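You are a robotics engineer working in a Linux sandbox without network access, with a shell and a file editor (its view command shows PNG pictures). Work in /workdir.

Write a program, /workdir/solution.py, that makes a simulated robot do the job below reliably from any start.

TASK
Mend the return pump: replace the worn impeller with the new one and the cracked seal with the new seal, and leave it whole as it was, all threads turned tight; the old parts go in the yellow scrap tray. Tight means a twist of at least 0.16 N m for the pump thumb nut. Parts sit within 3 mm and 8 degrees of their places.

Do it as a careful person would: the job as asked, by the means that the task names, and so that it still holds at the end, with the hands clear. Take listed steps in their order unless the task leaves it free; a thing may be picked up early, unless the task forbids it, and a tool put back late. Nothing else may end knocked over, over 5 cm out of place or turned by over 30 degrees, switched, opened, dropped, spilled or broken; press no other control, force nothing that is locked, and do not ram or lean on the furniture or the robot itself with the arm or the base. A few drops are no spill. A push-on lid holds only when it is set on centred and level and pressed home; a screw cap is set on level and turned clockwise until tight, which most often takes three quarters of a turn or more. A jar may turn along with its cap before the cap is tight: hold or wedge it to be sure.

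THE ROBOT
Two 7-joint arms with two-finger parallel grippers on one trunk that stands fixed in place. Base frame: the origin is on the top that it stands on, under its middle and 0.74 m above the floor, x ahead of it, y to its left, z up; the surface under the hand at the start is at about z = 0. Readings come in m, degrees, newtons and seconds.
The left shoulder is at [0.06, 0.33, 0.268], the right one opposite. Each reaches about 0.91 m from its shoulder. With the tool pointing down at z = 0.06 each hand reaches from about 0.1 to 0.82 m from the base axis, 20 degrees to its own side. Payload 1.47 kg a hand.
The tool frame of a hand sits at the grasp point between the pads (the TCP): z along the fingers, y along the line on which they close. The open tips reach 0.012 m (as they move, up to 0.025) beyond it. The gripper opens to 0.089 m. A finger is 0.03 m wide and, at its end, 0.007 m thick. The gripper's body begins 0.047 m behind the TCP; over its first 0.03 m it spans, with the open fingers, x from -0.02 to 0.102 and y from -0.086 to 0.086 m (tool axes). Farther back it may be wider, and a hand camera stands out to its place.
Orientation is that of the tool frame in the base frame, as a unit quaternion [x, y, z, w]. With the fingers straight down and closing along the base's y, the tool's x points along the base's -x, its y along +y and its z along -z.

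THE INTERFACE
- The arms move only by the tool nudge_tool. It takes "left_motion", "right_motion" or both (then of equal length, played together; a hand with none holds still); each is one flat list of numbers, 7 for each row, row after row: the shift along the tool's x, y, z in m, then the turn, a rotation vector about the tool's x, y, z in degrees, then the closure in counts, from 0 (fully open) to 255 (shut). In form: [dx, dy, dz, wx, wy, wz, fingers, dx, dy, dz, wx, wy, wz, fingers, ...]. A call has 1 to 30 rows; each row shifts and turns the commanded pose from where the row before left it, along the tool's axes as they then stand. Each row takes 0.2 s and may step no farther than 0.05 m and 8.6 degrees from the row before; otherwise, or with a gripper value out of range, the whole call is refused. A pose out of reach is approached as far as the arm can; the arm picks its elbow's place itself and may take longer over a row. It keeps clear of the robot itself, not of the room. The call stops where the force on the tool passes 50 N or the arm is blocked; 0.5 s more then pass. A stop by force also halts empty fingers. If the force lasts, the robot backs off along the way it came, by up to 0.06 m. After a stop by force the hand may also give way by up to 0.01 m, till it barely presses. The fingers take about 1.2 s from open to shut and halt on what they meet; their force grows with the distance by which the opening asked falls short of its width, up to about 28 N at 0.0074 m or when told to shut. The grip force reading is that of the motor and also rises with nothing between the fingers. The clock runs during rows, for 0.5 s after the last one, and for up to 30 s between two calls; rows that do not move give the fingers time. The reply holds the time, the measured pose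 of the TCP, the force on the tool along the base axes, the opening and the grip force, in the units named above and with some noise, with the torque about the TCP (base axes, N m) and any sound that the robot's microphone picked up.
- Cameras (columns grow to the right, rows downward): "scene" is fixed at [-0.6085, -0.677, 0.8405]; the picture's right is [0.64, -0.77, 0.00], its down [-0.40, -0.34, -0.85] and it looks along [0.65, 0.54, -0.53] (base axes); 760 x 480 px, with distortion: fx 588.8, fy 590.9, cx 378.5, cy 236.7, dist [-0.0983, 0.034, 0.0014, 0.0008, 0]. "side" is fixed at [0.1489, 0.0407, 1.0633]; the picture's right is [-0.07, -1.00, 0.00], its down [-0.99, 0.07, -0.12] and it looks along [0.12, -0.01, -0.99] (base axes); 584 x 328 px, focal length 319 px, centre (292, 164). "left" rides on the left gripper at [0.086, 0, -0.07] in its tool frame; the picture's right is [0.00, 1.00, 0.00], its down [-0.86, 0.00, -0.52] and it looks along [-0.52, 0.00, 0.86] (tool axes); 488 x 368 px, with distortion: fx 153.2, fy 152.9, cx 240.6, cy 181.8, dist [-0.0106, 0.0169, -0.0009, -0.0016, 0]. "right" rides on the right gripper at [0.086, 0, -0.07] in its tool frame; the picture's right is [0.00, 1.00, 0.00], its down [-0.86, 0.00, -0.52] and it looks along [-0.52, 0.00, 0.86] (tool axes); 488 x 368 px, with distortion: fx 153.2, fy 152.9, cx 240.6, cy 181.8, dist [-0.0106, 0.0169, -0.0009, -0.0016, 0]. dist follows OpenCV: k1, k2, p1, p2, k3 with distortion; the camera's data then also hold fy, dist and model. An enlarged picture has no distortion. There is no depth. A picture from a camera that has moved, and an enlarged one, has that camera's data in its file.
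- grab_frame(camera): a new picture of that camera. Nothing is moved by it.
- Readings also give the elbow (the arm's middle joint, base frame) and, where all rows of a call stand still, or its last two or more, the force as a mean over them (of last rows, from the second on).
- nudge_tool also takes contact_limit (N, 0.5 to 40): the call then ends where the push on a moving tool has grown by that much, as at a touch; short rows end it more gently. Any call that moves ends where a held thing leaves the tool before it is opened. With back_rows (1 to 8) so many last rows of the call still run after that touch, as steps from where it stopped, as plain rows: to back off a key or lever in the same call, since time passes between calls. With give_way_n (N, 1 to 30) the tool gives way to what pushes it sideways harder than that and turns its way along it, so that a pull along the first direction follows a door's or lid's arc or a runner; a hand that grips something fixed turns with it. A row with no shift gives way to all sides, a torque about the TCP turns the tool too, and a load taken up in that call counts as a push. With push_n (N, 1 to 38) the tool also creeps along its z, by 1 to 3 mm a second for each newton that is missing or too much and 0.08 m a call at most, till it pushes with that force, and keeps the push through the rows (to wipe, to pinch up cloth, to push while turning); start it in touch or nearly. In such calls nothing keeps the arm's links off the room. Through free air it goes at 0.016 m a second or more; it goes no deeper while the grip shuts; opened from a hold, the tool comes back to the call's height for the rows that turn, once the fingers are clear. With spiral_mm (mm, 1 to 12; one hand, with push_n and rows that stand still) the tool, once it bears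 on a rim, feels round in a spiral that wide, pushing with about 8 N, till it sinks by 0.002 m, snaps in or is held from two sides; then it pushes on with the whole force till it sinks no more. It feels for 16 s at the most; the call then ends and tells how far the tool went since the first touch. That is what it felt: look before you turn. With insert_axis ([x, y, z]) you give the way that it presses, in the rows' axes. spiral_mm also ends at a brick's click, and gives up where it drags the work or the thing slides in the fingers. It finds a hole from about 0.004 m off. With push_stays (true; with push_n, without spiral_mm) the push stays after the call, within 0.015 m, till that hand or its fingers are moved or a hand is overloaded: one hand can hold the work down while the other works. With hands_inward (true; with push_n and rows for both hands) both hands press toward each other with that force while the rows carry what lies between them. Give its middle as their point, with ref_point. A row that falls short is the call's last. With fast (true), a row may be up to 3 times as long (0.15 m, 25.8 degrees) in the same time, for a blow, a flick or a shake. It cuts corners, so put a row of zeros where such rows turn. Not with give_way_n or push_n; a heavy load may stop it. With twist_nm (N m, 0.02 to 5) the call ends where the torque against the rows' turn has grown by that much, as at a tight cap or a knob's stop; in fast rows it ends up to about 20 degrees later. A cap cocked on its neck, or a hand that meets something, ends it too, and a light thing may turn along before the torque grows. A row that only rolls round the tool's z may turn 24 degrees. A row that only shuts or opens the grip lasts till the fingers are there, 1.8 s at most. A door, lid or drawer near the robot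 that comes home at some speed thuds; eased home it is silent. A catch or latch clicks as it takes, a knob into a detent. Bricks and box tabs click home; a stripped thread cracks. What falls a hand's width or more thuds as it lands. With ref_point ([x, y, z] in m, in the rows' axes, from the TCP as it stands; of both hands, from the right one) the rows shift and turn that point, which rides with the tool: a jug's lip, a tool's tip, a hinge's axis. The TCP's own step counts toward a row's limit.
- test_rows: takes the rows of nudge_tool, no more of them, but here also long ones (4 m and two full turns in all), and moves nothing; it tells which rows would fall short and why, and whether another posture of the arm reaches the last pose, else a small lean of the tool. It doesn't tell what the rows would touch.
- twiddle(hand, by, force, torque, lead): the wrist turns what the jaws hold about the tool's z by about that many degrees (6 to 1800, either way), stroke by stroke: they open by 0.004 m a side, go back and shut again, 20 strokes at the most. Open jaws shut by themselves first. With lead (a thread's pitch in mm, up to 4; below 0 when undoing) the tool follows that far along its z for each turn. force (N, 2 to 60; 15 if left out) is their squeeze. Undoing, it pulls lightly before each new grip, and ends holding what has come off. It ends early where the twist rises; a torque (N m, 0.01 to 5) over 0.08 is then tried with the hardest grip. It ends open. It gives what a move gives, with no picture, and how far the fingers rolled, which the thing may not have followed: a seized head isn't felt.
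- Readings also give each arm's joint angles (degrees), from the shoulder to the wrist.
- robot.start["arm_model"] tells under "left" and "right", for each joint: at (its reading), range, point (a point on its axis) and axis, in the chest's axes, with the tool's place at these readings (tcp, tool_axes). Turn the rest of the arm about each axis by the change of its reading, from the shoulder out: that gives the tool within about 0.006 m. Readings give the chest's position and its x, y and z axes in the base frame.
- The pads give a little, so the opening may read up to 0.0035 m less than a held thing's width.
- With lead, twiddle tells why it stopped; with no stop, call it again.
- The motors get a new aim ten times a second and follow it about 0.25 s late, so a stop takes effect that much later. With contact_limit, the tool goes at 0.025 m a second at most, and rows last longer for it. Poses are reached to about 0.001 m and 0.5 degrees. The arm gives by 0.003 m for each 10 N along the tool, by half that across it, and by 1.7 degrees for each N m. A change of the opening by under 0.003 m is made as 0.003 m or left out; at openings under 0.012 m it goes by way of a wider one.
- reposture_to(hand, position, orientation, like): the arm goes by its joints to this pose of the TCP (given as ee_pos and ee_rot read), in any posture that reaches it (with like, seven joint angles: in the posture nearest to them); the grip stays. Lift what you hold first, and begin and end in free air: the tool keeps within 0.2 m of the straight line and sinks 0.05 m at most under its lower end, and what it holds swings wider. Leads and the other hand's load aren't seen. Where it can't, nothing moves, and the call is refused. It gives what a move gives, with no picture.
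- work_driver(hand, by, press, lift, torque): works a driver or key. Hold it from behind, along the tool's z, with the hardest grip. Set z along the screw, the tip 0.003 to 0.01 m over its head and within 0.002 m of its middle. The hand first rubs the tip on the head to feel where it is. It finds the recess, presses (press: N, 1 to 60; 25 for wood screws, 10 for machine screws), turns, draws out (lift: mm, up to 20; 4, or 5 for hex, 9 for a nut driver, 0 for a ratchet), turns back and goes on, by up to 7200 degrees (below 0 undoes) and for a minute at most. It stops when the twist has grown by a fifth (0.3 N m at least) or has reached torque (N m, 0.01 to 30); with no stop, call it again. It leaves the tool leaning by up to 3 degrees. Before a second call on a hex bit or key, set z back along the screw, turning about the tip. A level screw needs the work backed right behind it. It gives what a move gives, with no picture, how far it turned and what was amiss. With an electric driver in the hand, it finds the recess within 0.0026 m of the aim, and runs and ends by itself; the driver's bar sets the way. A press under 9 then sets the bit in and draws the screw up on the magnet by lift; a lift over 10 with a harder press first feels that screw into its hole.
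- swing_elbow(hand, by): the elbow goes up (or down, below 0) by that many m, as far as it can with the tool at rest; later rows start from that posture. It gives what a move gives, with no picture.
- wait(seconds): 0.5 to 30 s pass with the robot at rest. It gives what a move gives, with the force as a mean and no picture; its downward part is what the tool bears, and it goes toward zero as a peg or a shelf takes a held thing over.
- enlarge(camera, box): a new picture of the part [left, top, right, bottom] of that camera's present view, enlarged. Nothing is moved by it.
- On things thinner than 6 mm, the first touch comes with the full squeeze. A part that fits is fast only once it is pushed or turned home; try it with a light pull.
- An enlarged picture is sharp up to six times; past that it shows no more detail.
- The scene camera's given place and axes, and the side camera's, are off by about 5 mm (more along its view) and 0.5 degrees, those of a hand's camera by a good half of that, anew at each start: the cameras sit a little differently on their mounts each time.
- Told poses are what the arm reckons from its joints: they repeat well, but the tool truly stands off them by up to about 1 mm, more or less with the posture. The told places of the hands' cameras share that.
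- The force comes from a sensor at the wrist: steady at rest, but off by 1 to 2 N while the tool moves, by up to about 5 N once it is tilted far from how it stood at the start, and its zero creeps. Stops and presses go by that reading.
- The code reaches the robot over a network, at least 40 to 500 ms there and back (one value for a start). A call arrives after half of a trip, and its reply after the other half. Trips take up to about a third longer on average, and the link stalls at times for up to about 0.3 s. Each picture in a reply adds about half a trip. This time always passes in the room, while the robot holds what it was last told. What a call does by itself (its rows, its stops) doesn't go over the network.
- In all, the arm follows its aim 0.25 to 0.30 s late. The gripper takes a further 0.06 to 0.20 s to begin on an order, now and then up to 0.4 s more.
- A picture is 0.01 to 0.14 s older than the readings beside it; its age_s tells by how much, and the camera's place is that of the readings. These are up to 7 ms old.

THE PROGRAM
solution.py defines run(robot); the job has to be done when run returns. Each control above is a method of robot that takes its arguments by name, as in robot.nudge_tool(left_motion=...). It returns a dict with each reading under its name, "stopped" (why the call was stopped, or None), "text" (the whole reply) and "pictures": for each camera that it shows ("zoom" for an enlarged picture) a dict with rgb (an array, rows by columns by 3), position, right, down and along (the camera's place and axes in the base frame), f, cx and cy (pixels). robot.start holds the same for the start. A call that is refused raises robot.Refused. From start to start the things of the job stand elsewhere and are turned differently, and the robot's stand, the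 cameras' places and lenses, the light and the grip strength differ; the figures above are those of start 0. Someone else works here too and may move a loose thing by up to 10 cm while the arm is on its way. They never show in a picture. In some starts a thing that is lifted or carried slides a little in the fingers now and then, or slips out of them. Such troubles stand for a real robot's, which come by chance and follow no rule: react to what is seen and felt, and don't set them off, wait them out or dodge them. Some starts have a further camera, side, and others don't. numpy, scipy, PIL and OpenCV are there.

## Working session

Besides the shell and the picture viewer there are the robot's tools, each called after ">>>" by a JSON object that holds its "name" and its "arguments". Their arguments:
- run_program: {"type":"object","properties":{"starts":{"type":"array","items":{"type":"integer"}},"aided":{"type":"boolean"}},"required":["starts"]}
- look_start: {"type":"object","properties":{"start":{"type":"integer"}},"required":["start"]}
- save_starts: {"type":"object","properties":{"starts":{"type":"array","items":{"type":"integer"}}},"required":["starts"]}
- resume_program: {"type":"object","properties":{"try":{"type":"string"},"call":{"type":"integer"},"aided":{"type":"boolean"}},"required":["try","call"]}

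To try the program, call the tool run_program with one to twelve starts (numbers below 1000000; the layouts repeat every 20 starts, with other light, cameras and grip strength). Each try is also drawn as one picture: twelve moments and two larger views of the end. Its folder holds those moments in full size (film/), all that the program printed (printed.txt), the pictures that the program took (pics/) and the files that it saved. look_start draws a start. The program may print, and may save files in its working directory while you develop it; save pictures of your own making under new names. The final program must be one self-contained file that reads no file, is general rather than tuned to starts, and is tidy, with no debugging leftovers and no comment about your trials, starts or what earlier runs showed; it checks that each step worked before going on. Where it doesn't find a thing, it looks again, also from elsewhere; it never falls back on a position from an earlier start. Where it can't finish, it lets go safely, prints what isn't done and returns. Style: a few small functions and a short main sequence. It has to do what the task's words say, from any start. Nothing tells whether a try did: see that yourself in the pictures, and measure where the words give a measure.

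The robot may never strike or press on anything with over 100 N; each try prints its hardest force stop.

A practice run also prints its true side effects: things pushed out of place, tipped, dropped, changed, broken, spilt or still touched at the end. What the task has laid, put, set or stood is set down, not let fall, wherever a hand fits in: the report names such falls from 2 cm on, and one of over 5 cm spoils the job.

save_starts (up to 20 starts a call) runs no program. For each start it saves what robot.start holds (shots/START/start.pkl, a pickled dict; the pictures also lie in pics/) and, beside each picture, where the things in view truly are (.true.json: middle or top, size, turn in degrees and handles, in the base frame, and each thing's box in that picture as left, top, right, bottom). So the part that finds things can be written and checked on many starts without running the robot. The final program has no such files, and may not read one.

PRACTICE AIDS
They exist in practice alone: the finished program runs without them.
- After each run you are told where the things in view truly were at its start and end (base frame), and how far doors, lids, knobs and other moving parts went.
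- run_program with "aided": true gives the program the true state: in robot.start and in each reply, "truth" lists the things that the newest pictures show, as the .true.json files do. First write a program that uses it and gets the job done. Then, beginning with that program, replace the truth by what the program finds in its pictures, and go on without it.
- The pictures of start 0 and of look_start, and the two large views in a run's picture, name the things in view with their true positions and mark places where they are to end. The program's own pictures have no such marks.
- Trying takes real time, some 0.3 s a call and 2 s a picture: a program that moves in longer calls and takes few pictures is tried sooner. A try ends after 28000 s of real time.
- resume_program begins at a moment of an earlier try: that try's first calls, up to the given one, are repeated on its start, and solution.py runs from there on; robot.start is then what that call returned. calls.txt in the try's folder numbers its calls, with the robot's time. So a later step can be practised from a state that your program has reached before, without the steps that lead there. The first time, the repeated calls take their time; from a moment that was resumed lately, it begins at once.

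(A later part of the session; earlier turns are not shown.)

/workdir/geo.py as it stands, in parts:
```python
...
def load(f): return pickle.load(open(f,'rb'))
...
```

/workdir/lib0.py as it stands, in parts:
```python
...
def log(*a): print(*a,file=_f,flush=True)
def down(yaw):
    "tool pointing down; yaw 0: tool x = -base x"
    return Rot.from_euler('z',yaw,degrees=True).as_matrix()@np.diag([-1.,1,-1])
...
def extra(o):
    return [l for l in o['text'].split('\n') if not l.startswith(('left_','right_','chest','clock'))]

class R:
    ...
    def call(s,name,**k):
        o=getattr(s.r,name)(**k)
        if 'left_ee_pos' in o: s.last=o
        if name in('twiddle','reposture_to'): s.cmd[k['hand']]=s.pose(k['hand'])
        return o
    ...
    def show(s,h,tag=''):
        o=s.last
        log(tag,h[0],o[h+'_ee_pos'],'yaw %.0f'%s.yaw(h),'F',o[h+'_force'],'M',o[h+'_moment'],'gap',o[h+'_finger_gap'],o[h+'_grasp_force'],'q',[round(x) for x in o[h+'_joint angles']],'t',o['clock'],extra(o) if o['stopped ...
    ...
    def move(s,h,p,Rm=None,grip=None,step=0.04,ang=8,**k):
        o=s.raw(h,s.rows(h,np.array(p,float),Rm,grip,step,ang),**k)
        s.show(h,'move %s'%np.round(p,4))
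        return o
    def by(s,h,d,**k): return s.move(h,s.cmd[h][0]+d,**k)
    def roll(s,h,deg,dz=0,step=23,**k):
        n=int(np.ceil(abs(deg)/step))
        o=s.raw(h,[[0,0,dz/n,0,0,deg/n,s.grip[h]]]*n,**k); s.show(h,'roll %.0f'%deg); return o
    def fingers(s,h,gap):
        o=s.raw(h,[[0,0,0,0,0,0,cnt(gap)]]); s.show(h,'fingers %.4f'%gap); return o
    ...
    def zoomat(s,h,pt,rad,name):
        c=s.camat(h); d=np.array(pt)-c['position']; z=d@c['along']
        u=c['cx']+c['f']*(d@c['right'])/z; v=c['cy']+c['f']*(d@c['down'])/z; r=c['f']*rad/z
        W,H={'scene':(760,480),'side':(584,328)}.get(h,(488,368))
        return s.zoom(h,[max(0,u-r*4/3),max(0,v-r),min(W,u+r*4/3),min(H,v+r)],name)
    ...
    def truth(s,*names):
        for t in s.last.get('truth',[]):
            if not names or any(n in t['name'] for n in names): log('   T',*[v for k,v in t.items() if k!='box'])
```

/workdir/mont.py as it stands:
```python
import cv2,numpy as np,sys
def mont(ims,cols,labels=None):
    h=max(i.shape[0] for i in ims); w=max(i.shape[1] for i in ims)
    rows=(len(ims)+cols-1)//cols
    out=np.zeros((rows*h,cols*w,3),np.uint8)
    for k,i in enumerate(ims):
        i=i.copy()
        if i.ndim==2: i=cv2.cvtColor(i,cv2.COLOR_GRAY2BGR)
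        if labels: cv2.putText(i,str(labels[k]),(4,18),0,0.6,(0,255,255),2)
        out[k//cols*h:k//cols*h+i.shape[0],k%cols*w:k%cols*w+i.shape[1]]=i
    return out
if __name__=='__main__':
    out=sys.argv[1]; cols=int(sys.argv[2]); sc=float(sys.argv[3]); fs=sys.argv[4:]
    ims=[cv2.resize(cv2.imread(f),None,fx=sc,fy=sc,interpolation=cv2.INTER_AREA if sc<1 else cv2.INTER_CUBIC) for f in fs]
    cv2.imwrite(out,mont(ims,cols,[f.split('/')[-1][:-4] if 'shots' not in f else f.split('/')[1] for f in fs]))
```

View /workdir/start0/pics/000_scene.png

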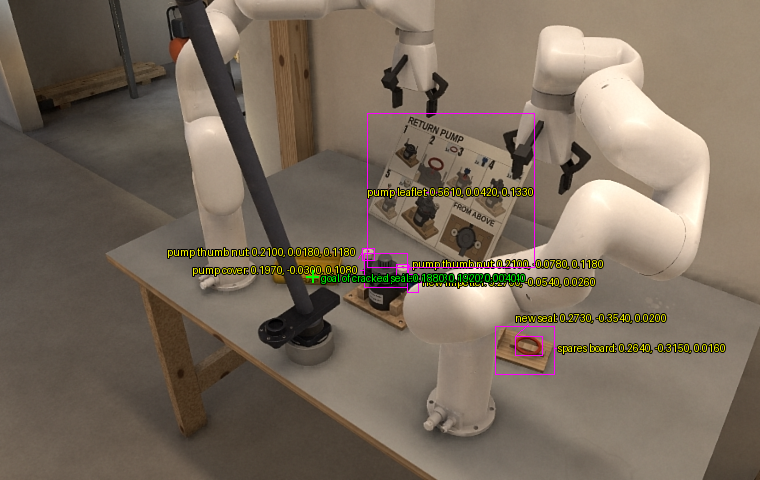

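```bash
cd /workdir; ls runs; ls runs/016_start0 runs/016_start0/pics | head -60; sed -n '240,262p' runs/016_start0/calls.txt | cut -c1-200; tail -20 runs/016_start0/log.txt | cut -c1-250
```

```text
002_start0
003_start0
004_start0
005_start0
006_start0
007_start0
008_start0
009_start0
010_start0
011_start0
012_start0
013_start0
014_start0
015_start0
016_start0
runs/016_start0:
a0.pkl
a0.png
a1.pkl
a1.png
a2.pkl
a2.png
a3.pkl
a3.png
a4.pkl
a4.png
a5.pkl
a5.png
a6.pkl
a6.png
a7.pkl
a7.png
a8.pkl
a8.png
calls.txt
film
film.png
log.txt
pics
printed.txt
solution.py

runs/016_start0/pics:
255_zoom.json
255_zoom.png
258_zoom.json
258_zoom.png
261_zoom.json
261_zoom.png
269_zoom.json
269_zoom.png
271_zoom.json
271_zoom.png
276_zoom.json
276_zoom.png
280_zoom.json
280_zoom.png
288_zoom.json
288_zoom.png
300_zoom.json
300_zoom.png
240 376.7 s nudge_tool
241 378.1 s nudge_tool
242 379.5 s nudge_tool
243 381.3 s nudge_tool
244 382.1 s nudge_tool
245 382.1 s enlarge
246 386.1 s nudge_tool
247 387.1 s nudge_tool
248 388.1 s nudge_tool
249 389.5 s nudge_tool
250 392.5 s nudge_tool
251 393.3 s nudge_tool
252 394.7 s nudge_tool
253 395.5 s nudge_tool
254 398.5 s nudge_tool
255 399.3 s nudge_tool
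256 399.4 s enlarge
move [ 0.3607 -0.1698  0.0591] r [0.3613, -0.17, 0.0596] yaw -0 F [-0.1, -0.4, -0.2] M [0.05, -0.03, 0.0] gap 0.0495 0.0 q [105, -23, -82, 153, -40, 38, -123] t 376.7 
fingers 0.0000 r [0.361, -0.1696, 0.0594] yaw -0 F [0.3, -0.5, -0.3] M [0.06, 0.02, -0.01] gap 0.03 28.2 q [105, -23, -82, 153, -40, 38, -123] t 378.1 
move [ 0.361  -0.1698  0.1993] r [0.36, -0.1701, 0.1999] yaw -0 F [0.5, -0.3, -1.4] M [0.06, 0.07, -0.01] gap 0.03 28.2 q [88, -41, -53, 143, -34, 69, -123] t 379.5 
move [ 0.21 -0.03  0.2 ] r [0.2092, -0.0299, 0.2] yaw -0 F [0.5, -0.2, -1.2] M [0.03, 0.06, 0.0] gap 0.03 28.0 q [102, -30, -35, 145, -20, 62, -99] t 381.3 
move [ 0.21  -0.03   0.185] r [0.2098, -0.0301, 0.1849] yaw -0 F [0.5, -0.5, -1.3] M [0.07, 0.07, -0.01] gap 0.03 27.6 q [102, -29, -36, 147, -20, 59, -100] t 382.1 
   T pump cover [0.196, -0.03, 0.15] [0.114, 0.084, 0.05] -90.0 0 [0.125, 0.176]
move [ 0.21 -0.03  0.13] r [0.2099, -0.0292, 0.1427] yaw -0 F [0.2, -0.4, -0.4] M [0.13, 0.05, 0.01] gap 0.03 27.8 q [104, -25, -40, 151, -21, 50, -100] t 386.1 ["right joints allow a turn about the tool's z of: [340.0, -110.0]", "stopped in row 17 (
   T pump cover [0.197, -0.029, 0.108] [0.114, 0.084, 0.05] -90.0 0 [0.083, 0.133]
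fingers 0.0400 r [0.2098, -0.0292, 0.1426] yaw -0 F [0.2, -0.5, -0.3] M [0.08, 0.02, 0.0] gap 0.0399 0.0 q [104, -25, -40, 151, -21, 50, -100] t 387.1 
move [ 0.21 -0.03  0.2 ] r [0.2102, -0.0313, 0.2003] yaw -0 F [0.6, -0.6, -0.3] M [0.09, 0.07, -0.01] gap 0.0399 0.0 q [102, -31, -35, 145, -20, 62, -100] t 388.1 
   T pump cover [0.197, -0.029, 0.108] [0.114, 0.084, 0.05] -90.0 0 [0.083, 0.133]
move [ 0.201 -0.16   0.2  ] r [0.2002, -0.1595, 0.199] yaw -0 F [0.3, -0.4, -0.6] M [0.06, 0.03, -0.01] gap 0.0399 0.0 q [87, -62, -30, 161, -27, 78, -102] t 389.5 
move [ 0.201 -0.16   0.05 ] r [0.2011, -0.1599, 0.0502] yaw -90 F [0.1, -0.7, -0.4] M [0.1, -0.01, 0.0] gap 0.0399 0.0 q [66, -31, -23, 178, -22, 33, -25] t 392.5 
move [ 0.201  -0.16    0.0305] r [0.2052, -0.1535, 0.0397] yaw -90 F [-2.5, 1.8, 18.1] M [1.39, -0.27, 0.26] gap 0.0399 0.0 q [65, -27, -24, 179, -24, 25, -26] t 393.3 
fingers 0.0000 r [0.2052, -0.1537, 0.0406] yaw -90 F [-4.2, 1.9, 23.6] M [0.82, -0.18, 0.17] gap 0.0228 27.4 q [66, -27, -24, 178, -23, 26, -26] t 394.7 
move [ 0.201  -0.16    0.1805] r [0.2037, -0.1565, 0.0437] yaw -90 F [-0.1, -0.5, -0.8] M [0.08, -0.03, 0.0] gap 0.0 22.8 q [66, -28, -23, 178, -22, 30, -25] t 395.5 ["right joints allow a turn about the tool's z of: [230.0, -180.0]", 'stops so far: 
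move [ 0.21  -0.078  0.18 ] r [0.2106, -0.0771, 0.1805] yaw -0 F [0.1, -0.3, -0.2] M [0.04, 0.0, -0.01] gap 0.0 22.4 q [95, -39, -33, 154, -23, 62, -102] t 398.5 ["right joints allow a turn about the tool's z of: [350.0, -110.0]", 'stops so far: 1, t
move [ 0.21  -0.078  0.156] r [0.2102, -0.0782, 0.1562] yaw -0 F [0.0, -0.6, -0.2] M [0.09, -0.01, 0.0] gap 0.0 22.5 q [94, -36, -35, 156, -24, 57, -102] t 399.3 ["right joints allow a turn about the tool's z of: [350.0, -110.0]", 'stops so far: 1, t
   T pump thumb nut [0.15, -0.161, 0.009] [0.025, 0.024, 0.017] 0.0 0 [0.0, 0.017]
   T pump thumb nut [0.21, -0.164, 0.009] [0.025, 0.024, 0.017] -19.0 0 [0.0, 0.017]
```

```bash
cd /workdir; cat > body.py <<'EOF'
U=np.array([0,0,1.])
def run(robot):
    r=R(robot); h='right'
    r.move(h,[0.201,-0.16,0.2]); r.move(h,[0.201,-0.16,0.05]); r.move(h,[0.201,-0.16,0.0305]); r.fingers(h,0); r.by(h,0.15*U)
    r.move(h,[0.21,-0.078,0.18],down(60)); r.move(h,[0.21,-0.078,0.156]); r.truth('nut'); r.zoomat(h,[0.21,-0.078,0.125],0.02,'a0')
    r.move(h,[0.21,-0.078,0.135],step=0.002,contact_limit=3); r.truth('nut'); r.zoomat(h,[0.21,-0.078,0.125],0.02,'a1')
    o=r.call('twiddle',hand=h,by=360,lead=1,torque=0.22); r.show(h,'tw'); log(o['text']); r.truth('nut'); r.zoomat(h,[0.21,-0.078,0.125],0.02,'a2')
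    for i in range(3):
        o=r.call('twiddle',hand=h,by=1000,lead=1,torque=0.22); r.show(h,'tw'); log(extra(o)); r.truth('nut'); r.zoomat(h,[0.21,-0.078,0.125],0.02,'a%d'%(3+i))
        if o['stopped']: break
EOF
cat lib0.py body.py > solution.py
```

```text
(no output)
```

>>> {"name": "resume_program", "arguments": {"try": "016_start0", "call": 248, "aided": true}}

```text
start 0: the program ran to its end; ended at 543 s after 16 calls; force stops 0; side effects: cracked seal was let fall 2 cm into its place; picture: runs/017_start0/film.png
truly, at the start (base frame, m): new seal middle [0.273, -0.354, 0.02], turned -78.0 degrees; new impeller middle [0.27, -0.054, 0.026], turned -58.0 degrees; pump cover middle [0.197, -0.03, 0.108], turned -90.0 degrees; pump thumb nut middle [0.21, 0.018, 0.118], turned -90.0 degrees; pump thumb nut middle [0.21, -0.078, 0.118], turned -90.0 degrees; svc scrap top [0.188, 0.192, 0.004], turned -54.0 degrees; pump leaflet middle [0.561, 0.042, 0.133], turned -99.0 degrees; spares board middle [0.264, -0.315, 0.016], turned -78.0 degrees
truly, at the end (base frame, m): new seal middle [0.209, -0.031, 0.081], turned -89.0 degrees; new impeller middle [0.21, -0.03, 0.07], turned -157.0 degrees; pump cover middle [0.197, -0.029, 0.108], turned -90.0 degrees; pump thumb nut middle [0.15, -0.161, 0.009], turned 0.0 degrees; pump thumb nut middle [0.21, -0.078, 0.118], turned 55.0 degrees; worn impeller middle [0.236, 0.157, 0.019], turned -4.0 degrees; cracked seal middle [0.22, 0.163, 0.027], turned -59.0 degrees; svc scrap top [0.196, 0.193, 0.004], turned -58.0 degrees; spares board middle [0.264, -0.315, 0.016], turned -78.0 degrees; yellow scrap tray middle [0.196, 0.193, 0.015], turned -58.0 degrees; pump leaflet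 middle [0.561, 0.042, 0.133], turned -99.0 degrees
```

```bash
cd /workdir; cut -c1-420 runs/017_start0/log.txt; python3 mont.py v/a.png 3 0.8 runs/017_start0/a?.png
```

```text
move [ 0.201 -0.16   0.2  ] r [0.2008, -0.1593, 0.1996] yaw -0 F [0.4, -0.1, -0.9] M [0.02, 0.05, -0.01] gap 0.0399 0.1 q [87, -62, -30, 161, -27, 78, -102] t 389.5 
move [ 0.201 -0.16   0.05 ] r [0.2002, -0.16, 0.049] yaw -0 F [0.9, -0.8, -0.7] M [0.1, 0.13, 0.0] gap 0.0399 0.0 q [85, -38, -50, 176, -46, 41, -100] t 391.0 
move [ 0.201  -0.16    0.0305] r [0.2017, -0.1598, 0.0314] yaw -0 F [0.4, -0.1, -0.6] M [0.02, 0.04, -0.01] gap 0.0399 0.0 q [87, -30, -53, 176, -48, 33, -99] t 391.8 
fingers 0.0000 r [0.2012, -0.1605, 0.031] yaw -0 F [0.1, -0.3, -0.5] M [0.06, 0.01, -0.01] gap 0.0243 27.3 q [86, -30, -53, 176, -48, 33, -99] t 393.2 
move [ 0.2015 -0.1601  0.1812] r [0.2011, -0.1601, 0.1811] yaw -0 F [0.7, -0.5, -0.6] M [0.08, 0.1, 0.0] gap 0.0243 28.2 q [87, -62, -32, 164, -29, 76, -102] t 394.6 
move [ 0.21  -0.078  0.18 ] r [0.21, -0.0771, 0.1793] yaw 60 F [0.5, -0.6, -0.6] M [0.1, 0.05, -0.01] gap 0.0243 27.9 q [113, -49, -48, 152, -37, 70, -149] t 396.8 
move [ 0.21  -0.078  0.156] r [0.21, -0.0788, 0.1572] yaw 60 F [0.4, -0.4, -0.6] M [0.06, 0.04, 0.0] gap 0.0243 28.2 q [113, -48, -51, 155, -39, 66, -148] t 397.6 
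   T pump thumb nut [0.15, -0.161, 0.009] [0.025, 0.024, 0.017] 0.0 0 [0.0, 0.017]
   T pump thumb nut [0.21, -0.079, 0.135] [0.025, 0.024, 0.017] 52.0 0 [0.126, 0.143]
move [ 0.21  -0.078  0.135] r [0.21, -0.0782, 0.1467] yaw 60 F [0.3, -0.3, 0.1] M [0.05, 0.02, 0.0] gap 0.024 27.6 q [113, -46, -53, 156, -40, 64, -148] t 399.7 ["right joints allow a turn about the tool's z of: [360.0, -50.0]", "stopped in row 7 (right hand): the force on the tool changed by as much as was asked; the commanded pose now lies on the row's line, as far along as the tool got"]
   T pump thumb nut [0.15, -0.161, 0.009] [0.025, 0.024, 0.017] 0.0 0 [0.0, 0.017]
   T pump thumb nut [0.21, -0.078, 0.124] [0.025, 0.024, 0.017] 61.0 0 [0.115, 0.132]
tw r [0.21, -0.0782, 0.1457] yaw -120 F [0.1, -0.5, -0.5] M [0.07, 0.0, -0.01] gap 0.036 0.1 q [62, -29, -3, 158, -2, 51, 0] t 419.3 ['fingers rolled: 360.0', 'strokes: 3']
clock: 419.3
left_ee_pos: [0.3501, 0.3496, 0.3512]
left_ee_rot: [-0.001, 1.0, -0.001, -0.001]
left_force: [0.1, 0.0, 0.3]
left_mean force: [0.18, -0.03, 0.3]
left_moment: [-0.01, 0.02, 0.02]
left_finger_gap: 0.0888
left_grasp_force: 0.0
left_joint angles: [24.5, -38.9, -18.8, 128.2, -11.6, 89.3, -170.1]
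left_elbow: [-0.065, 0.4059, 0.5269]
right_ee_pos: [0.21, -0.0782, 0.1457]
right_ee_rot: [0.866, 0.501, -0.002, -0.001]
right_force: [0.1, -0.5, -0.5]
right_mean force: [0.15, -0.39, -0.4]
right_moment: [0.07, 0.0, -0.01]
right_finger_gap: 0.036
right_grasp_force: 0.1
right_joint angles: [62.3, -29.2, -3.3, 158.4, -1.8, 50.8, 0.5]
right_elbow: [0.018, -0.4169, 0.5492]
chest position: [-0.0002, -0.0001, 0.2678]
chest axes: [[1.0, 0.0, 0.0], [0.0, 1.0, 0.0], [0.0, 0.0, 1.0]]
fingers rolled: 360.0
strokes: 3
   T pump thumb nut [0.15, -0.161, 0.009] [0.025, 0.024, 0.017] 0.0 0 [0.0, 0.017]
   T pump thumb nut [0.21, -0.078, 0.123] [0.025, 0.024, 0.017] 61.0 0 [0.114, 0.131]
tw r [0.2106, -0.078, 0.1424] yaw 139 F [0.2, -0.7, -0.6] M [0.1, 0.02, 0.0] gap 0.036 0.1 q [24, -34, 35, 157, 24, 54, 80] t 483.3 ['fingers rolled: 1000.0', 'strokes: 7']
['fingers rolled: 1000.0', 'strokes: 7']
   T pump thumb nut [0.15, -0.161, 0.009] [0.025, 0.024, 0.017] 0.0 0 [0.0, 0.017]
   T pump thumb nut [0.21, -0.078, 0.12] [0.025, 0.024, 0.017] 139.0 0 [0.111, 0.128]
tw r [0.2107, -0.0781, 0.1406] yaw 115 F [0.3, -0.4, -0.5] M [0.06, 0.05, 0.0] gap 0.0369 0.0 q [19, -35, 40, 157, 28, 56, 101] t 542.4 ['fingers rolled: 778.0', 'strokes: 7', 'stopped: the twist at the wrist rose to the torque asked for']
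['fingers rolled: 778.0', 'strokes: 7', 'stopped: the twist at the wrist rose to the torque asked for']
   T pump thumb nut [0.15, -0.161, 0.009] [0.025, 0.024, 0.017] 0.0 0 [0.0, 0.017]
   T pump thumb nut [0.21, -0.078, 0.118] [0.025, 0.024, 0.017] 55.0 0 [0.109, 0.126]
```

View /workdir/v/a.png

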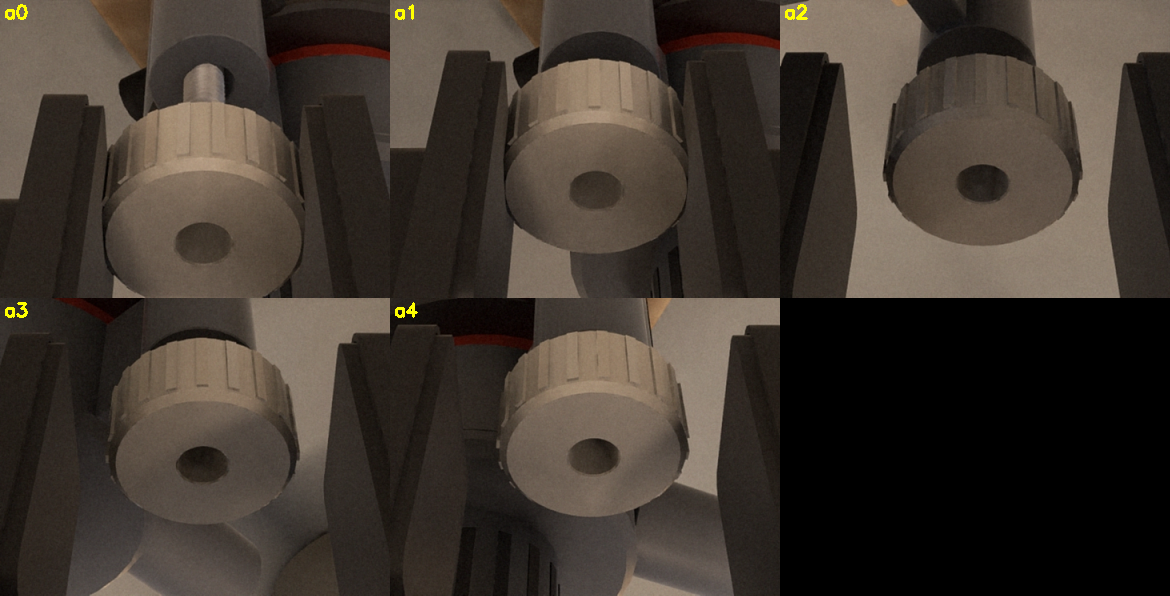

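```bash
cd /workdir; tail -18 runs/017_start0/calls.txt; cat > body.py <<'EOF'
U=np.array([0,0,1.])
def run(robot):
    r=R(robot); h='right'
    def stroke():
        r.fingers(h,0)
        o=r.roll(h,230,dz=230/360*0.001,twist_nm=0.12); r.truth('nut')
        return o
    r.roll(h,139-150)
    for i in range(6):
        o=stroke()
        if o['stopped']: break
        r.fingers(h,0.033); r.roll(h,-230)
    for i in range(25):
        r.roll(h,4); o=r.call('wait',seconds=0.5); r.show(h,'  wait'); r.truth('nut')
EOF
cat lib0.py body.py > solution.py
```

```text
247 387.1 s nudge_tool
248 388.1 s nudge_tool
249 389.5 s nudge_tool
250 391.0 s nudge_tool
251 391.8 s nudge_tool
252 393.2 s nudge_tool
253 394.6 s nudge_tool
254 396.8 s nudge_tool
255 397.6 s nudge_tool
256 397.6 s enlarge
257 399.7 s nudge_tool
258 399.8 s enlarge
259 419.3 s twiddle
260 419.3 s enlarge
261 483.3 s twiddle
262 483.4 s enlarge
263 542.4 s twiddle
264 542.5 s enlarge
```

```bash
cd /workdir; sed -i 's/r.roll(h,139-150)/r.roll(h,-200)/' body.py; cat lib0.py body.py > solution.py
```

```text
(no output)
```

>>> {"name": "resume_program", "arguments": {"try": "017_start0", "call": 262, "aided": true}}

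```text
start 0: the program ran to its end; ended at 559 s after 65 calls; force stops 0; side effects: svc nut is still touched; cracked seal was let fall 2 cm into its place; picture: runs/018_start0/film.png
truly, at the start (base frame, m): new seal middle [0.273, -0.354, 0.02], turned -78.0 degrees; new impeller middle [0.27, -0.054, 0.026], turned -58.0 degrees; pump cover middle [0.197, -0.03, 0.108], turned -90.0 degrees; pump thumb nut middle [0.21, 0.018, 0.118], turned -90.0 degrees; pump thumb nut middle [0.21, -0.078, 0.118], turned -90.0 degrees; svc scrap top [0.188, 0.192, 0.004], turned -54.0 degrees; pump leaflet middle [0.561, 0.042, 0.133], turned -99.0 degrees; spares board middle [0.264, -0.315, 0.016], turned -78.0 degrees
truly, at the end (base frame, m): new seal middle [0.209, -0.031, 0.081], turned -89.0 degrees; pump cover middle [0.197, -0.029, 0.108], turned -90.0 degrees; pump thumb nut middle [0.15, -0.161, 0.009], turned 0.0 degrees; pump thumb nut middle [0.21, -0.078, 0.118], turned 46.0 degrees; worn impeller middle [0.236, 0.157, 0.019], turned -4.0 degrees; cracked seal middle [0.22, 0.163, 0.027], turned -59.0 degrees; svc scrap top [0.196, 0.193, 0.004], turned -58.0 degrees; spares board middle [0.264, -0.315, 0.016], turned -78.0 degrees; yellow scrap tray middle [0.196, 0.193, 0.015], turned -58.0 degrees; pump leaflet middle [0.561, 0.042, 0.133], turned -99.0 degrees
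```

```bash
cd /workdir; grep -v '0.15, -0.161' runs/018_start0/log.txt | sed 's/\["right joints[^"]*",*//; s/ q \[[^]]*\]//; s/\[0.025, 0.024, 0.017\]//' | grep -v '^roll 4' | cut -c1-220
```

```text
roll -200 r [0.2102, -0.0781, 0.1425] yaw -21 F [0.0, -0.7, -0.1] M [0.1, 0.0, -0.01] gap 0.036 0.0 t 485.8 
fingers 0.0000 r [0.2103, -0.0778, 0.1426] yaw -21 F [0.3, 0.6, -0.1] M [0.11, -0.04, 0.02] gap 0.0249 28.1 t 487.2 
roll 230 r [0.2105, -0.0783, 0.1418] yaw 109 F [-0.3, -1.1, 0.0] M [0.24, -0.11, -0.03] gap 0.0249 28.0 t 489.8 
   T pump thumb nut [0.21, -0.078, 0.119]  -91.0 0 [0.111, 0.128]
fingers 0.0330 r [0.2105, -0.0783, 0.1418] yaw 109 F [0.2, -1.0, -0.1] M [0.13, 0.02, 0.0] gap 0.0327 0.0 t 491.0 
roll -230 r [0.2102, -0.0785, 0.1413] yaw -21 F [0.3, -0.8, -0.4] M [0.11, 0.03, -0.01] gap 0.0327 0.1 t 493.6 
fingers 0.0000 r [0.2106, -0.0781, 0.1415] yaw -21 F [0.2, 0.4, -0.2] M [0.12, -0.05, 0.02] gap 0.024 28.2 t 495.0 
roll 230 r [0.2103, -0.0777, 0.1408] yaw 109 F [0.2, -0.5, -0.2] M [0.14, 0.03, -0.03] gap 0.024 28.2 t 497.6 
   T pump thumb nut [0.21, -0.078, 0.119]  38.0 0 [0.11, 0.127]
fingers 0.0330 r [0.2103, -0.0777, 0.1408] yaw 109 F [0.2, -0.6, -0.3] M [0.09, 0.02, 0.0] gap 0.0333 0.1 t 498.6 
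roll -230 r [0.2102, -0.0779, 0.141] yaw -21 F [0.2, -0.9, -0.5] M [0.13, 0.02, -0.01] gap 0.0333 0.0 t 501.2 
fingers 0.0000 r [0.2103, -0.0779, 0.1409] yaw -21 F [0.6, -0.3, -0.4] M [0.12, 0.04, 0.01] gap 0.0249 28.2 t 502.4 
roll 230 r [0.2106, -0.0783, 0.14] yaw 109 F [-0.6, -0.9, -0.3] M [0.2, -0.07, -0.03] gap 0.0249 27.9 t 505.0 
   T pump thumb nut [0.21, -0.078, 0.118]  169.0 0 [0.109, 0.126]
fingers 0.0330 r [0.2107, -0.0782, 0.14] yaw 109 F [0.2, -0.7, -0.5] M [0.1, 0.03, 0.0] gap 0.0327 0.0 t 506.5 
roll -230 r [0.2101, -0.0784, 0.1397] yaw -21 F [0.1, -1.1, -0.7] M [0.13, 0.01, 0.0] gap 0.0327 0.0 t 509.1 
fingers 0.0000 r [0.2103, -0.0779, 0.1401] yaw -21 F [1.1, 0.7, -0.4] M [0.12, 0.02, 0.02] gap 0.0249 28.1 t 510.3 
roll 230 r [0.2101, -0.0785, 0.1392] yaw -129 F [-1.5, 0.0, 0.5] M [-0.04, -0.11, -0.03] gap 0.0249 27.3 t 512.1  'stopped in row 7 (right hand): the torque grew by the amount asked; the commanded pose is now the measure
   T pump thumb nut [0.21, -0.078, 0.118]  78.0 0 [0.109, 0.126]
  wait r [0.2101, -0.0785, 0.1392] yaw -133 F [-2.3, -2.5, 1.3] M [-0.09, -0.13, 0.01] gap 0.0249 27.3 t 514.0 
   T pump thumb nut [0.21, -0.078, 0.118]  74.0 0 [0.109, 0.126]
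  wait r [0.21, -0.0785, 0.1391] yaw -137 F [-3.2, -1.8, 1.0] M [0.11, 0.14, 0.09] gap 0.0243 28.1 t 515.9 
   T pump thumb nut [0.21, -0.078, 0.118]  71.0 0 [0.109, 0.126]
  wait r [0.2105, -0.078, 0.1391] yaw -141 F [-1.4, -1.9, -0.4] M [0.14, 0.08, -0.11] gap 0.0243 27.9 t 517.8 
   T pump thumb nut [0.21, -0.078, 0.118]  70.0 0 [0.109, 0.126]
  wait r [0.211, -0.0779, 0.1394] yaw -145 F [0.9, -0.6, -0.5] M [0.18, 0.1, 0.0] gap 0.024 28.1 t 519.6 
   T pump thumb nut [0.21, -0.078, 0.118]  69.0 0 [0.109, 0.126]
  wait r [0.211, -0.0779, 0.1394] yaw -149 F [0.3, -0.4, -0.3] M [0.22, 0.09, 0.12] gap 0.024 28.1 t 521.5 
   T pump thumb nut [0.21, -0.078, 0.118]  65.0 0 [0.109, 0.126]
  wait r [0.211, -0.0779, 0.1394] yaw -153 F [0.1, -0.1, 0.1] M [-0.09, -0.13, 0.14] gap 0.024 27.8 t 523.3 
   T pump thumb nut [0.21, -0.078, 0.118]  62.0 0 [0.109, 0.126]
  wait r [0.2111, -0.0779, 0.1394] yaw -157 F [0.1, -1.2, 0.3] M [0.09, -0.11, 0.05] gap 0.0237 27.9 t 525.2 
   T pump thumb nut [0.21, -0.078, 0.118]  59.0 0 [0.109, 0.126]
  wait r [0.2112, -0.0779, 0.1394] yaw -161 F [0.8, 0.2, -0.6] M [0.07, 0.05, 0.26] gap 0.024 27.6 t 527.0 
   T pump thumb nut [0.21, -0.078, 0.118]  56.0 0 [0.109, 0.126]
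  wait r [0.2112, -0.078, 0.1394] yaw -165 F [0.7, 0.0, -0.4] M [0.12, 0.02, 0.33] gap 0.024 27.8 t 528.9 
   T pump thumb nut [0.21, -0.078, 0.118]  53.0 0 [0.109, 0.126]
  wait r [0.2113, -0.078, 0.1394] yaw -169 F [1.0, -0.5, -0.2] M [-0.09, 0.01, 0.21] gap 0.024 28.1 t 530.7 
   T pump thumb nut [0.21, -0.078, 0.118]  50.0 0 [0.109, 0.126]
  wait r [0.2112, -0.0781, 0.1394] yaw -173 F [0.0, -0.9, 0.3] M [-0.1, 0.02, 0.35] gap 0.0243 28.2 t 532.6 
   T pump thumb nut [0.21, -0.078, 0.118]  48.0 0 [0.109, 0.126]
  wait r [0.2112, -0.078, 0.1394] yaw -177 F [-0.6, -1.5, 1.4] M [0.05, -0.02, 0.35] gap 0.0243 27.9 t 534.4 
   T pump thumb nut [0.21, -0.078, 0.118]  48.0 0 [0.109, 0.126]
  wait r [0.2112, -0.0781, 0.1394] yaw 179 F [0.2, -0.6, -0.2] M [0.23, 0.03, 0.18] gap 0.0249 27.7 t 536.4 
   T pump thumb nut [0.21, -0.078, 0.118]  47.0 0 [0.109, 0.126]
  wait r [0.211, -0.0782, 0.1394] yaw 175 F [-1.5, 0.1, -0.8] M [0.23, 0.0, 0.21] gap 0.0249 27.5 t 539.0 
   T pump thumb nut [0.21, -0.078, 0.118]  47.0 0 [0.109, 0.126]
  wait r [0.2108, -0.0782, 0.1395] yaw 171 F [0.4, 0.1, -1.0] M [0.24, 0.01, 0.05] gap 0.0249 27.9 t 540.9 
   T pump thumb nut [0.21, -0.078, 0.118]  47.0 0 [0.109, 0.126]
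  wait r [0.2108, -0.0783, 0.1396] yaw 167 F [0.6, 0.2, -0.3] M [0.02, -0.01, 0.1] gap 0.0249 28.2 t 542.7 
   T pump thumb nut [0.21, -0.078, 0.118]  47.0 0 [0.109, 0.126]
  wait r [0.2101, -0.0782, 0.1395] yaw 163 F [-1.3, -0.3, -0.2] M [-0.02, -0.03, -0.05] gap 0.0243 27.7 t 544.5 
   T pump thumb nut [0.21, -0.078, 0.118]  47.0 0 [0.109, 0.126]
  wait r [0.2107, -0.0781, 0.1395] yaw 159 F [1.9, -0.9, -1.4] M [0.26, 0.05, -0.11] gap 0.024 28.0 t 546.4 
   T pump thumb nut [0.21, -0.078, 0.118]  47.0 0 [0.109, 0.126]
  wait r [0.2105, -0.078, 0.1396] yaw 155 F [-1.2, -0.6, -0.4] M [0.08, -0.07, 0.14] gap 0.0237 27.4 t 548.2 
   T pump thumb nut [0.21, -0.078, 0.118]  47.0 0 [0.109, 0.126]
  wait r [0.2104, -0.078, 0.1397] yaw 151 F [-1.0, -2.4, -0.2] M [0.16, -0.12, 0.34] gap 0.024 27.9 t 550.1 
   T pump thumb nut [0.21, -0.078, 0.118]  47.0 0 [0.109, 0.126]
  wait r [0.2105, -0.0781, 0.1397] yaw 147 F [-1.5, -2.5, -0.5] M [0.24, -0.07, 0.15] gap 0.0243 27.4 t 551.9 
   T pump thumb nut [0.21, -0.078, 0.118]  46.0 0 [0.109, 0.126]
  wait r [0.2104, -0.078, 0.1398] yaw 143 F [-0.7, -0.8, -0.3] M [-0.03, 0.04, 0.28] gap 0.0249 28.5 t 553.8 
   T pump thumb nut [0.21, -0.078, 0.118]  46.0 0 [0.109, 0.126]
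  wait r [0.2104, -0.0779, 0.1399] yaw 139 F [0.0, -1.1, -0.3] M [0.32, -0.13, 0.1] gap 0.0249 27.3 t 555.6 
   T pump thumb nut [0.21, -0.078, 0.118]  46.0 0 [0.109, 0.126]
  wait r [0.2102, -0.0777, 0.14] yaw 135 F [-0.2, 0.4, -0.3] M [0.25, -0.06, 0.05] gap 0.0249 27.9 t 557.5 
   T pump thumb nut [0.21, -0.078, 0.118]  46.0 0 [0.109, 0.126]
  wait r [0.2103, -0.0779, 0.1401] yaw 131 F [2.2, 0.3, -1.4] M [0.07, 0.14, 0.09] gap 0.0249 28.1 t 559.3 
   T pump thumb nut [0.21, -0.078, 0.118]  46.0 0 [0.109, 0.126]
```

```bash
cd /workdir; python3 mont.py v/a.png 4 0.75 $(for i in 0 1 2 3 4 5 6 7 8 9 10 11 12 13 14 15 16 17 18 19; do echo shots/$i/pics/000_side.png; done); python3 - <<'EOF'
import json,glob,numpy as np
for s in range(20):
    T={}
    for f in glob.glob(f'shots/{s}/pics/*.true.json'):
        for t in json.load(open(f))['things']:
            c=t.get('centre',t.get('top')); T.setdefault(t['name'],set()).add((c[0],c[1],c[2],t['yaw']))
    g=lambda n: sorted(T.get(n,[(np.nan,)*4]))
    n=np.array(g('pump thumb nut')); p=n[:,:3].mean(0)
    rR=lambda c: np.hypot(c[0]-.06,c[1]+.33); rL=lambda c: np.hypot(c[0]-.06,c[1]-.33)
    out='%2d pump %.3f %.3f z%.3f n%d R%.2f L%.2f'%(s,p[0],p[1],p[2],len(n),rR(p),rL(p))
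    for k,nm in(('tray','svc scrap'),('seal','new seal'),('imp','new impeller'),('leaf','pump leaflet')):
        c=g(nm)[0]; out+=' | %s %.2f %.2f %4.0f'%(k,c[0],c[1],c[3])+(' R%.2f L%.2f'%(rR(c),rL(c)) if k!='leaf' else '')
    print(out)
EOF
```

```text
 0 pump 0.210 -0.030 z0.118 n2 R0.34 L0.39 | tray 0.19 0.19  -54 R0.54 L0.19 | seal 0.27 -0.35  -78 R0.21 L0.72 | imp 0.27 -0.05  -58 R0.35 L0.44 | leaf 0.56 0.04  -99
 1 pump 0.210 0.070 z0.118 n2 R0.43 L0.30 | tray 0.28 0.32 -128 R0.68 L0.22 | seal 0.31 -0.26  -97 R0.26 L0.64 | imp 0.35 0.09   89 R0.51 L0.38 | leaf 0.57 -0.01  -95
 2 pump 0.110 -0.030 z0.118 n2 R0.30 L0.36 | tray 0.21 0.28  -87 R0.62 L0.16 | seal 0.20 -0.36 -111 R0.15 L0.70 | imp 0.12 -0.13  124 R0.21 L0.46 | leaf 0.45 -0.10  -96
 3 pump 0.210 0.070 z0.118 n2 R0.43 L0.30 | tray 0.39 0.33 -100 R0.74 L0.33 | seal 0.33 -0.18  -94 R0.31 L0.57 | imp 0.20 -0.22   57 R0.17 L0.57 | leaf 0.58 -0.00 -102
 4 pump 0.160 0.070 z0.118 n2 R0.41 L0.28 | tray 0.22 0.32  -69 R0.67 L0.16 | seal 0.19 -0.27 -117 R0.14 L0.61 | imp 0.24 0.05  102 R0.42 L0.33 | leaf 0.48 0.08  -87
 5 pump 0.160 0.120 z0.118 n2 R0.46 L0.23 | tray 0.28 0.33 -101 R0.69 L0.22 | seal 0.21 -0.13  -64 R0.25 L0.49 | imp 0.20 -0.28  124 R0.15 L0.62 | leaf 0.50 -0.00 -100
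 6 pump 0.210 -0.080 z0.118 n2 R0.29 L0.44 | tray 0.28 0.20  -70 R0.57 L0.26 | seal 0.22 -0.41 -108 R0.18 L0.76 | imp 0.36 -0.21  171 R0.32 L0.62 | leaf 0.58 -0.14  -87
 7 pump 0.210 0.070 z0.118 n2 R0.43 L0.30 | tray 0.38 0.24  -97 R0.65 L0.33 | seal 0.28 -0.28 -110 R0.23 L0.65 | imp 0.32 0.05 -122 R0.46 L0.38 | leaf 0.59 -0.01  -82
 8 pump 0.160 -0.080 z0.118 n2 R0.27 L0.42 | tray 0.22 0.10 -102 R0.45 L0.28 | seal 0.27 -0.30  -70 R0.21 L0.66 | imp 0.28 -0.44  136 R0.24 L0.80 | leaf 0.45 -0.00  -85
 9 pump 0.160 0.070 z0.118 n2 R0.41 L0.28 | tray 0.26 0.34 -130 R0.70 L0.20 | seal 0.27 -0.22  -90 R0.24 L0.59 | imp 0.16 -0.14   73 R0.22 L0.48 | leaf 0.47 -0.06  -82
10 pump 0.210 -0.030 z0.118 n2 R0.34 L0.39 | tray 0.23 0.28  -74 R0.63 L0.18 | seal 0.34 -0.32  -90 R0.28 L0.71 | imp 0.08 -0.18   83 R0.15 L0.51 | leaf 0.57 -0.04  -71
11 pump 0.160 0.020 z0.118 n2 R0.36 L0.33 | tray 0.20 0.25 -110 R0.60 L0.17 | seal 0.22 -0.23  -78 R0.19 L0.58 | imp 0.22 -0.03 -127 R0.34 L0.39 | leaf 0.48 0.10  -76
12 pump 0.210 -0.080 z0.118 n2 R0.29 L0.44 | tray 0.20 0.20 -126 R0.55 L0.19 | seal 0.34 -0.27 -102 R0.29 L0.66 | imp 0.16 -0.26    7 R0.12 L0.59 | leaf 0.57 -0.08  -79
13 pump 0.570 0.090 z0.118 n2 R0.66 L0.56 | tray 0.81 0.07  149 R0.85 L0.79 | seal 0.36 -0.09 -151 R0.38 L0.51 | imp 0.46 -0.12 -131 R0.45 L0.60 | leaf 0.65 -0.27 -178
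14 pump 0.160 0.070 z0.118 n2 R0.41 L0.28 | tray 0.19 0.31  -98 R0.65 L0.13 | seal 0.24 -0.27  -97 R0.19 L0.62 | imp 0.13 -0.09 -143 R0.25 L0.43 | leaf 0.45 0.06  -92
15 pump 0.210 0.170 z0.118 n2 R0.52 L0.22 | tray 0.34 0.38 -104 R0.76 L0.29 | seal 0.33 -0.08  -88 R0.37 L0.49 | imp 0.12 -0.19 -176 R0.15 L0.53 | leaf 0.54 0.24  -93
16 pump 0.210 0.070 z0.118 n2 R0.43 L0.30 | tray 0.28 0.26  -61 R0.63 L0.23 | seal 0.31 -0.15  -94 R0.31 L0.55 | imp 0.38 -0.25   33 R0.32 L0.66 | leaf 0.54 0.20 -105
17 pump 0.160 0.070 z0.118 n2 R0.41 L0.28 | tray 0.22 0.33  -73 R0.67 L0.16 | seal 0.14 -0.22 -101 R0.14 L0.56 | imp 0.35 -0.24  -84 R0.30 L0.64 | leaf 0.49 0.09 -106
18 pump 0.160 0.070 z0.118 n2 R0.41 L0.28 | tray 0.21 0.32 -122 R0.66 L0.16 | seal 0.26 -0.22 -100 R0.23 L0.59 | imp 0.06 -0.09 -117 R0.24 L0.42 | leaf 0.47 0.18  -84
19 pump 0.210 -0.030 z0.118 n2 R0.34 L0.39 | tray 0.26 0.27  -93 R0.63 L0.21 | seal 0.39 -0.31  -68 R0.33 L0.72 | imp 0.09 -0.17  -28 R0.17 L0.50 | leaf 0.55 0.08 -102
```

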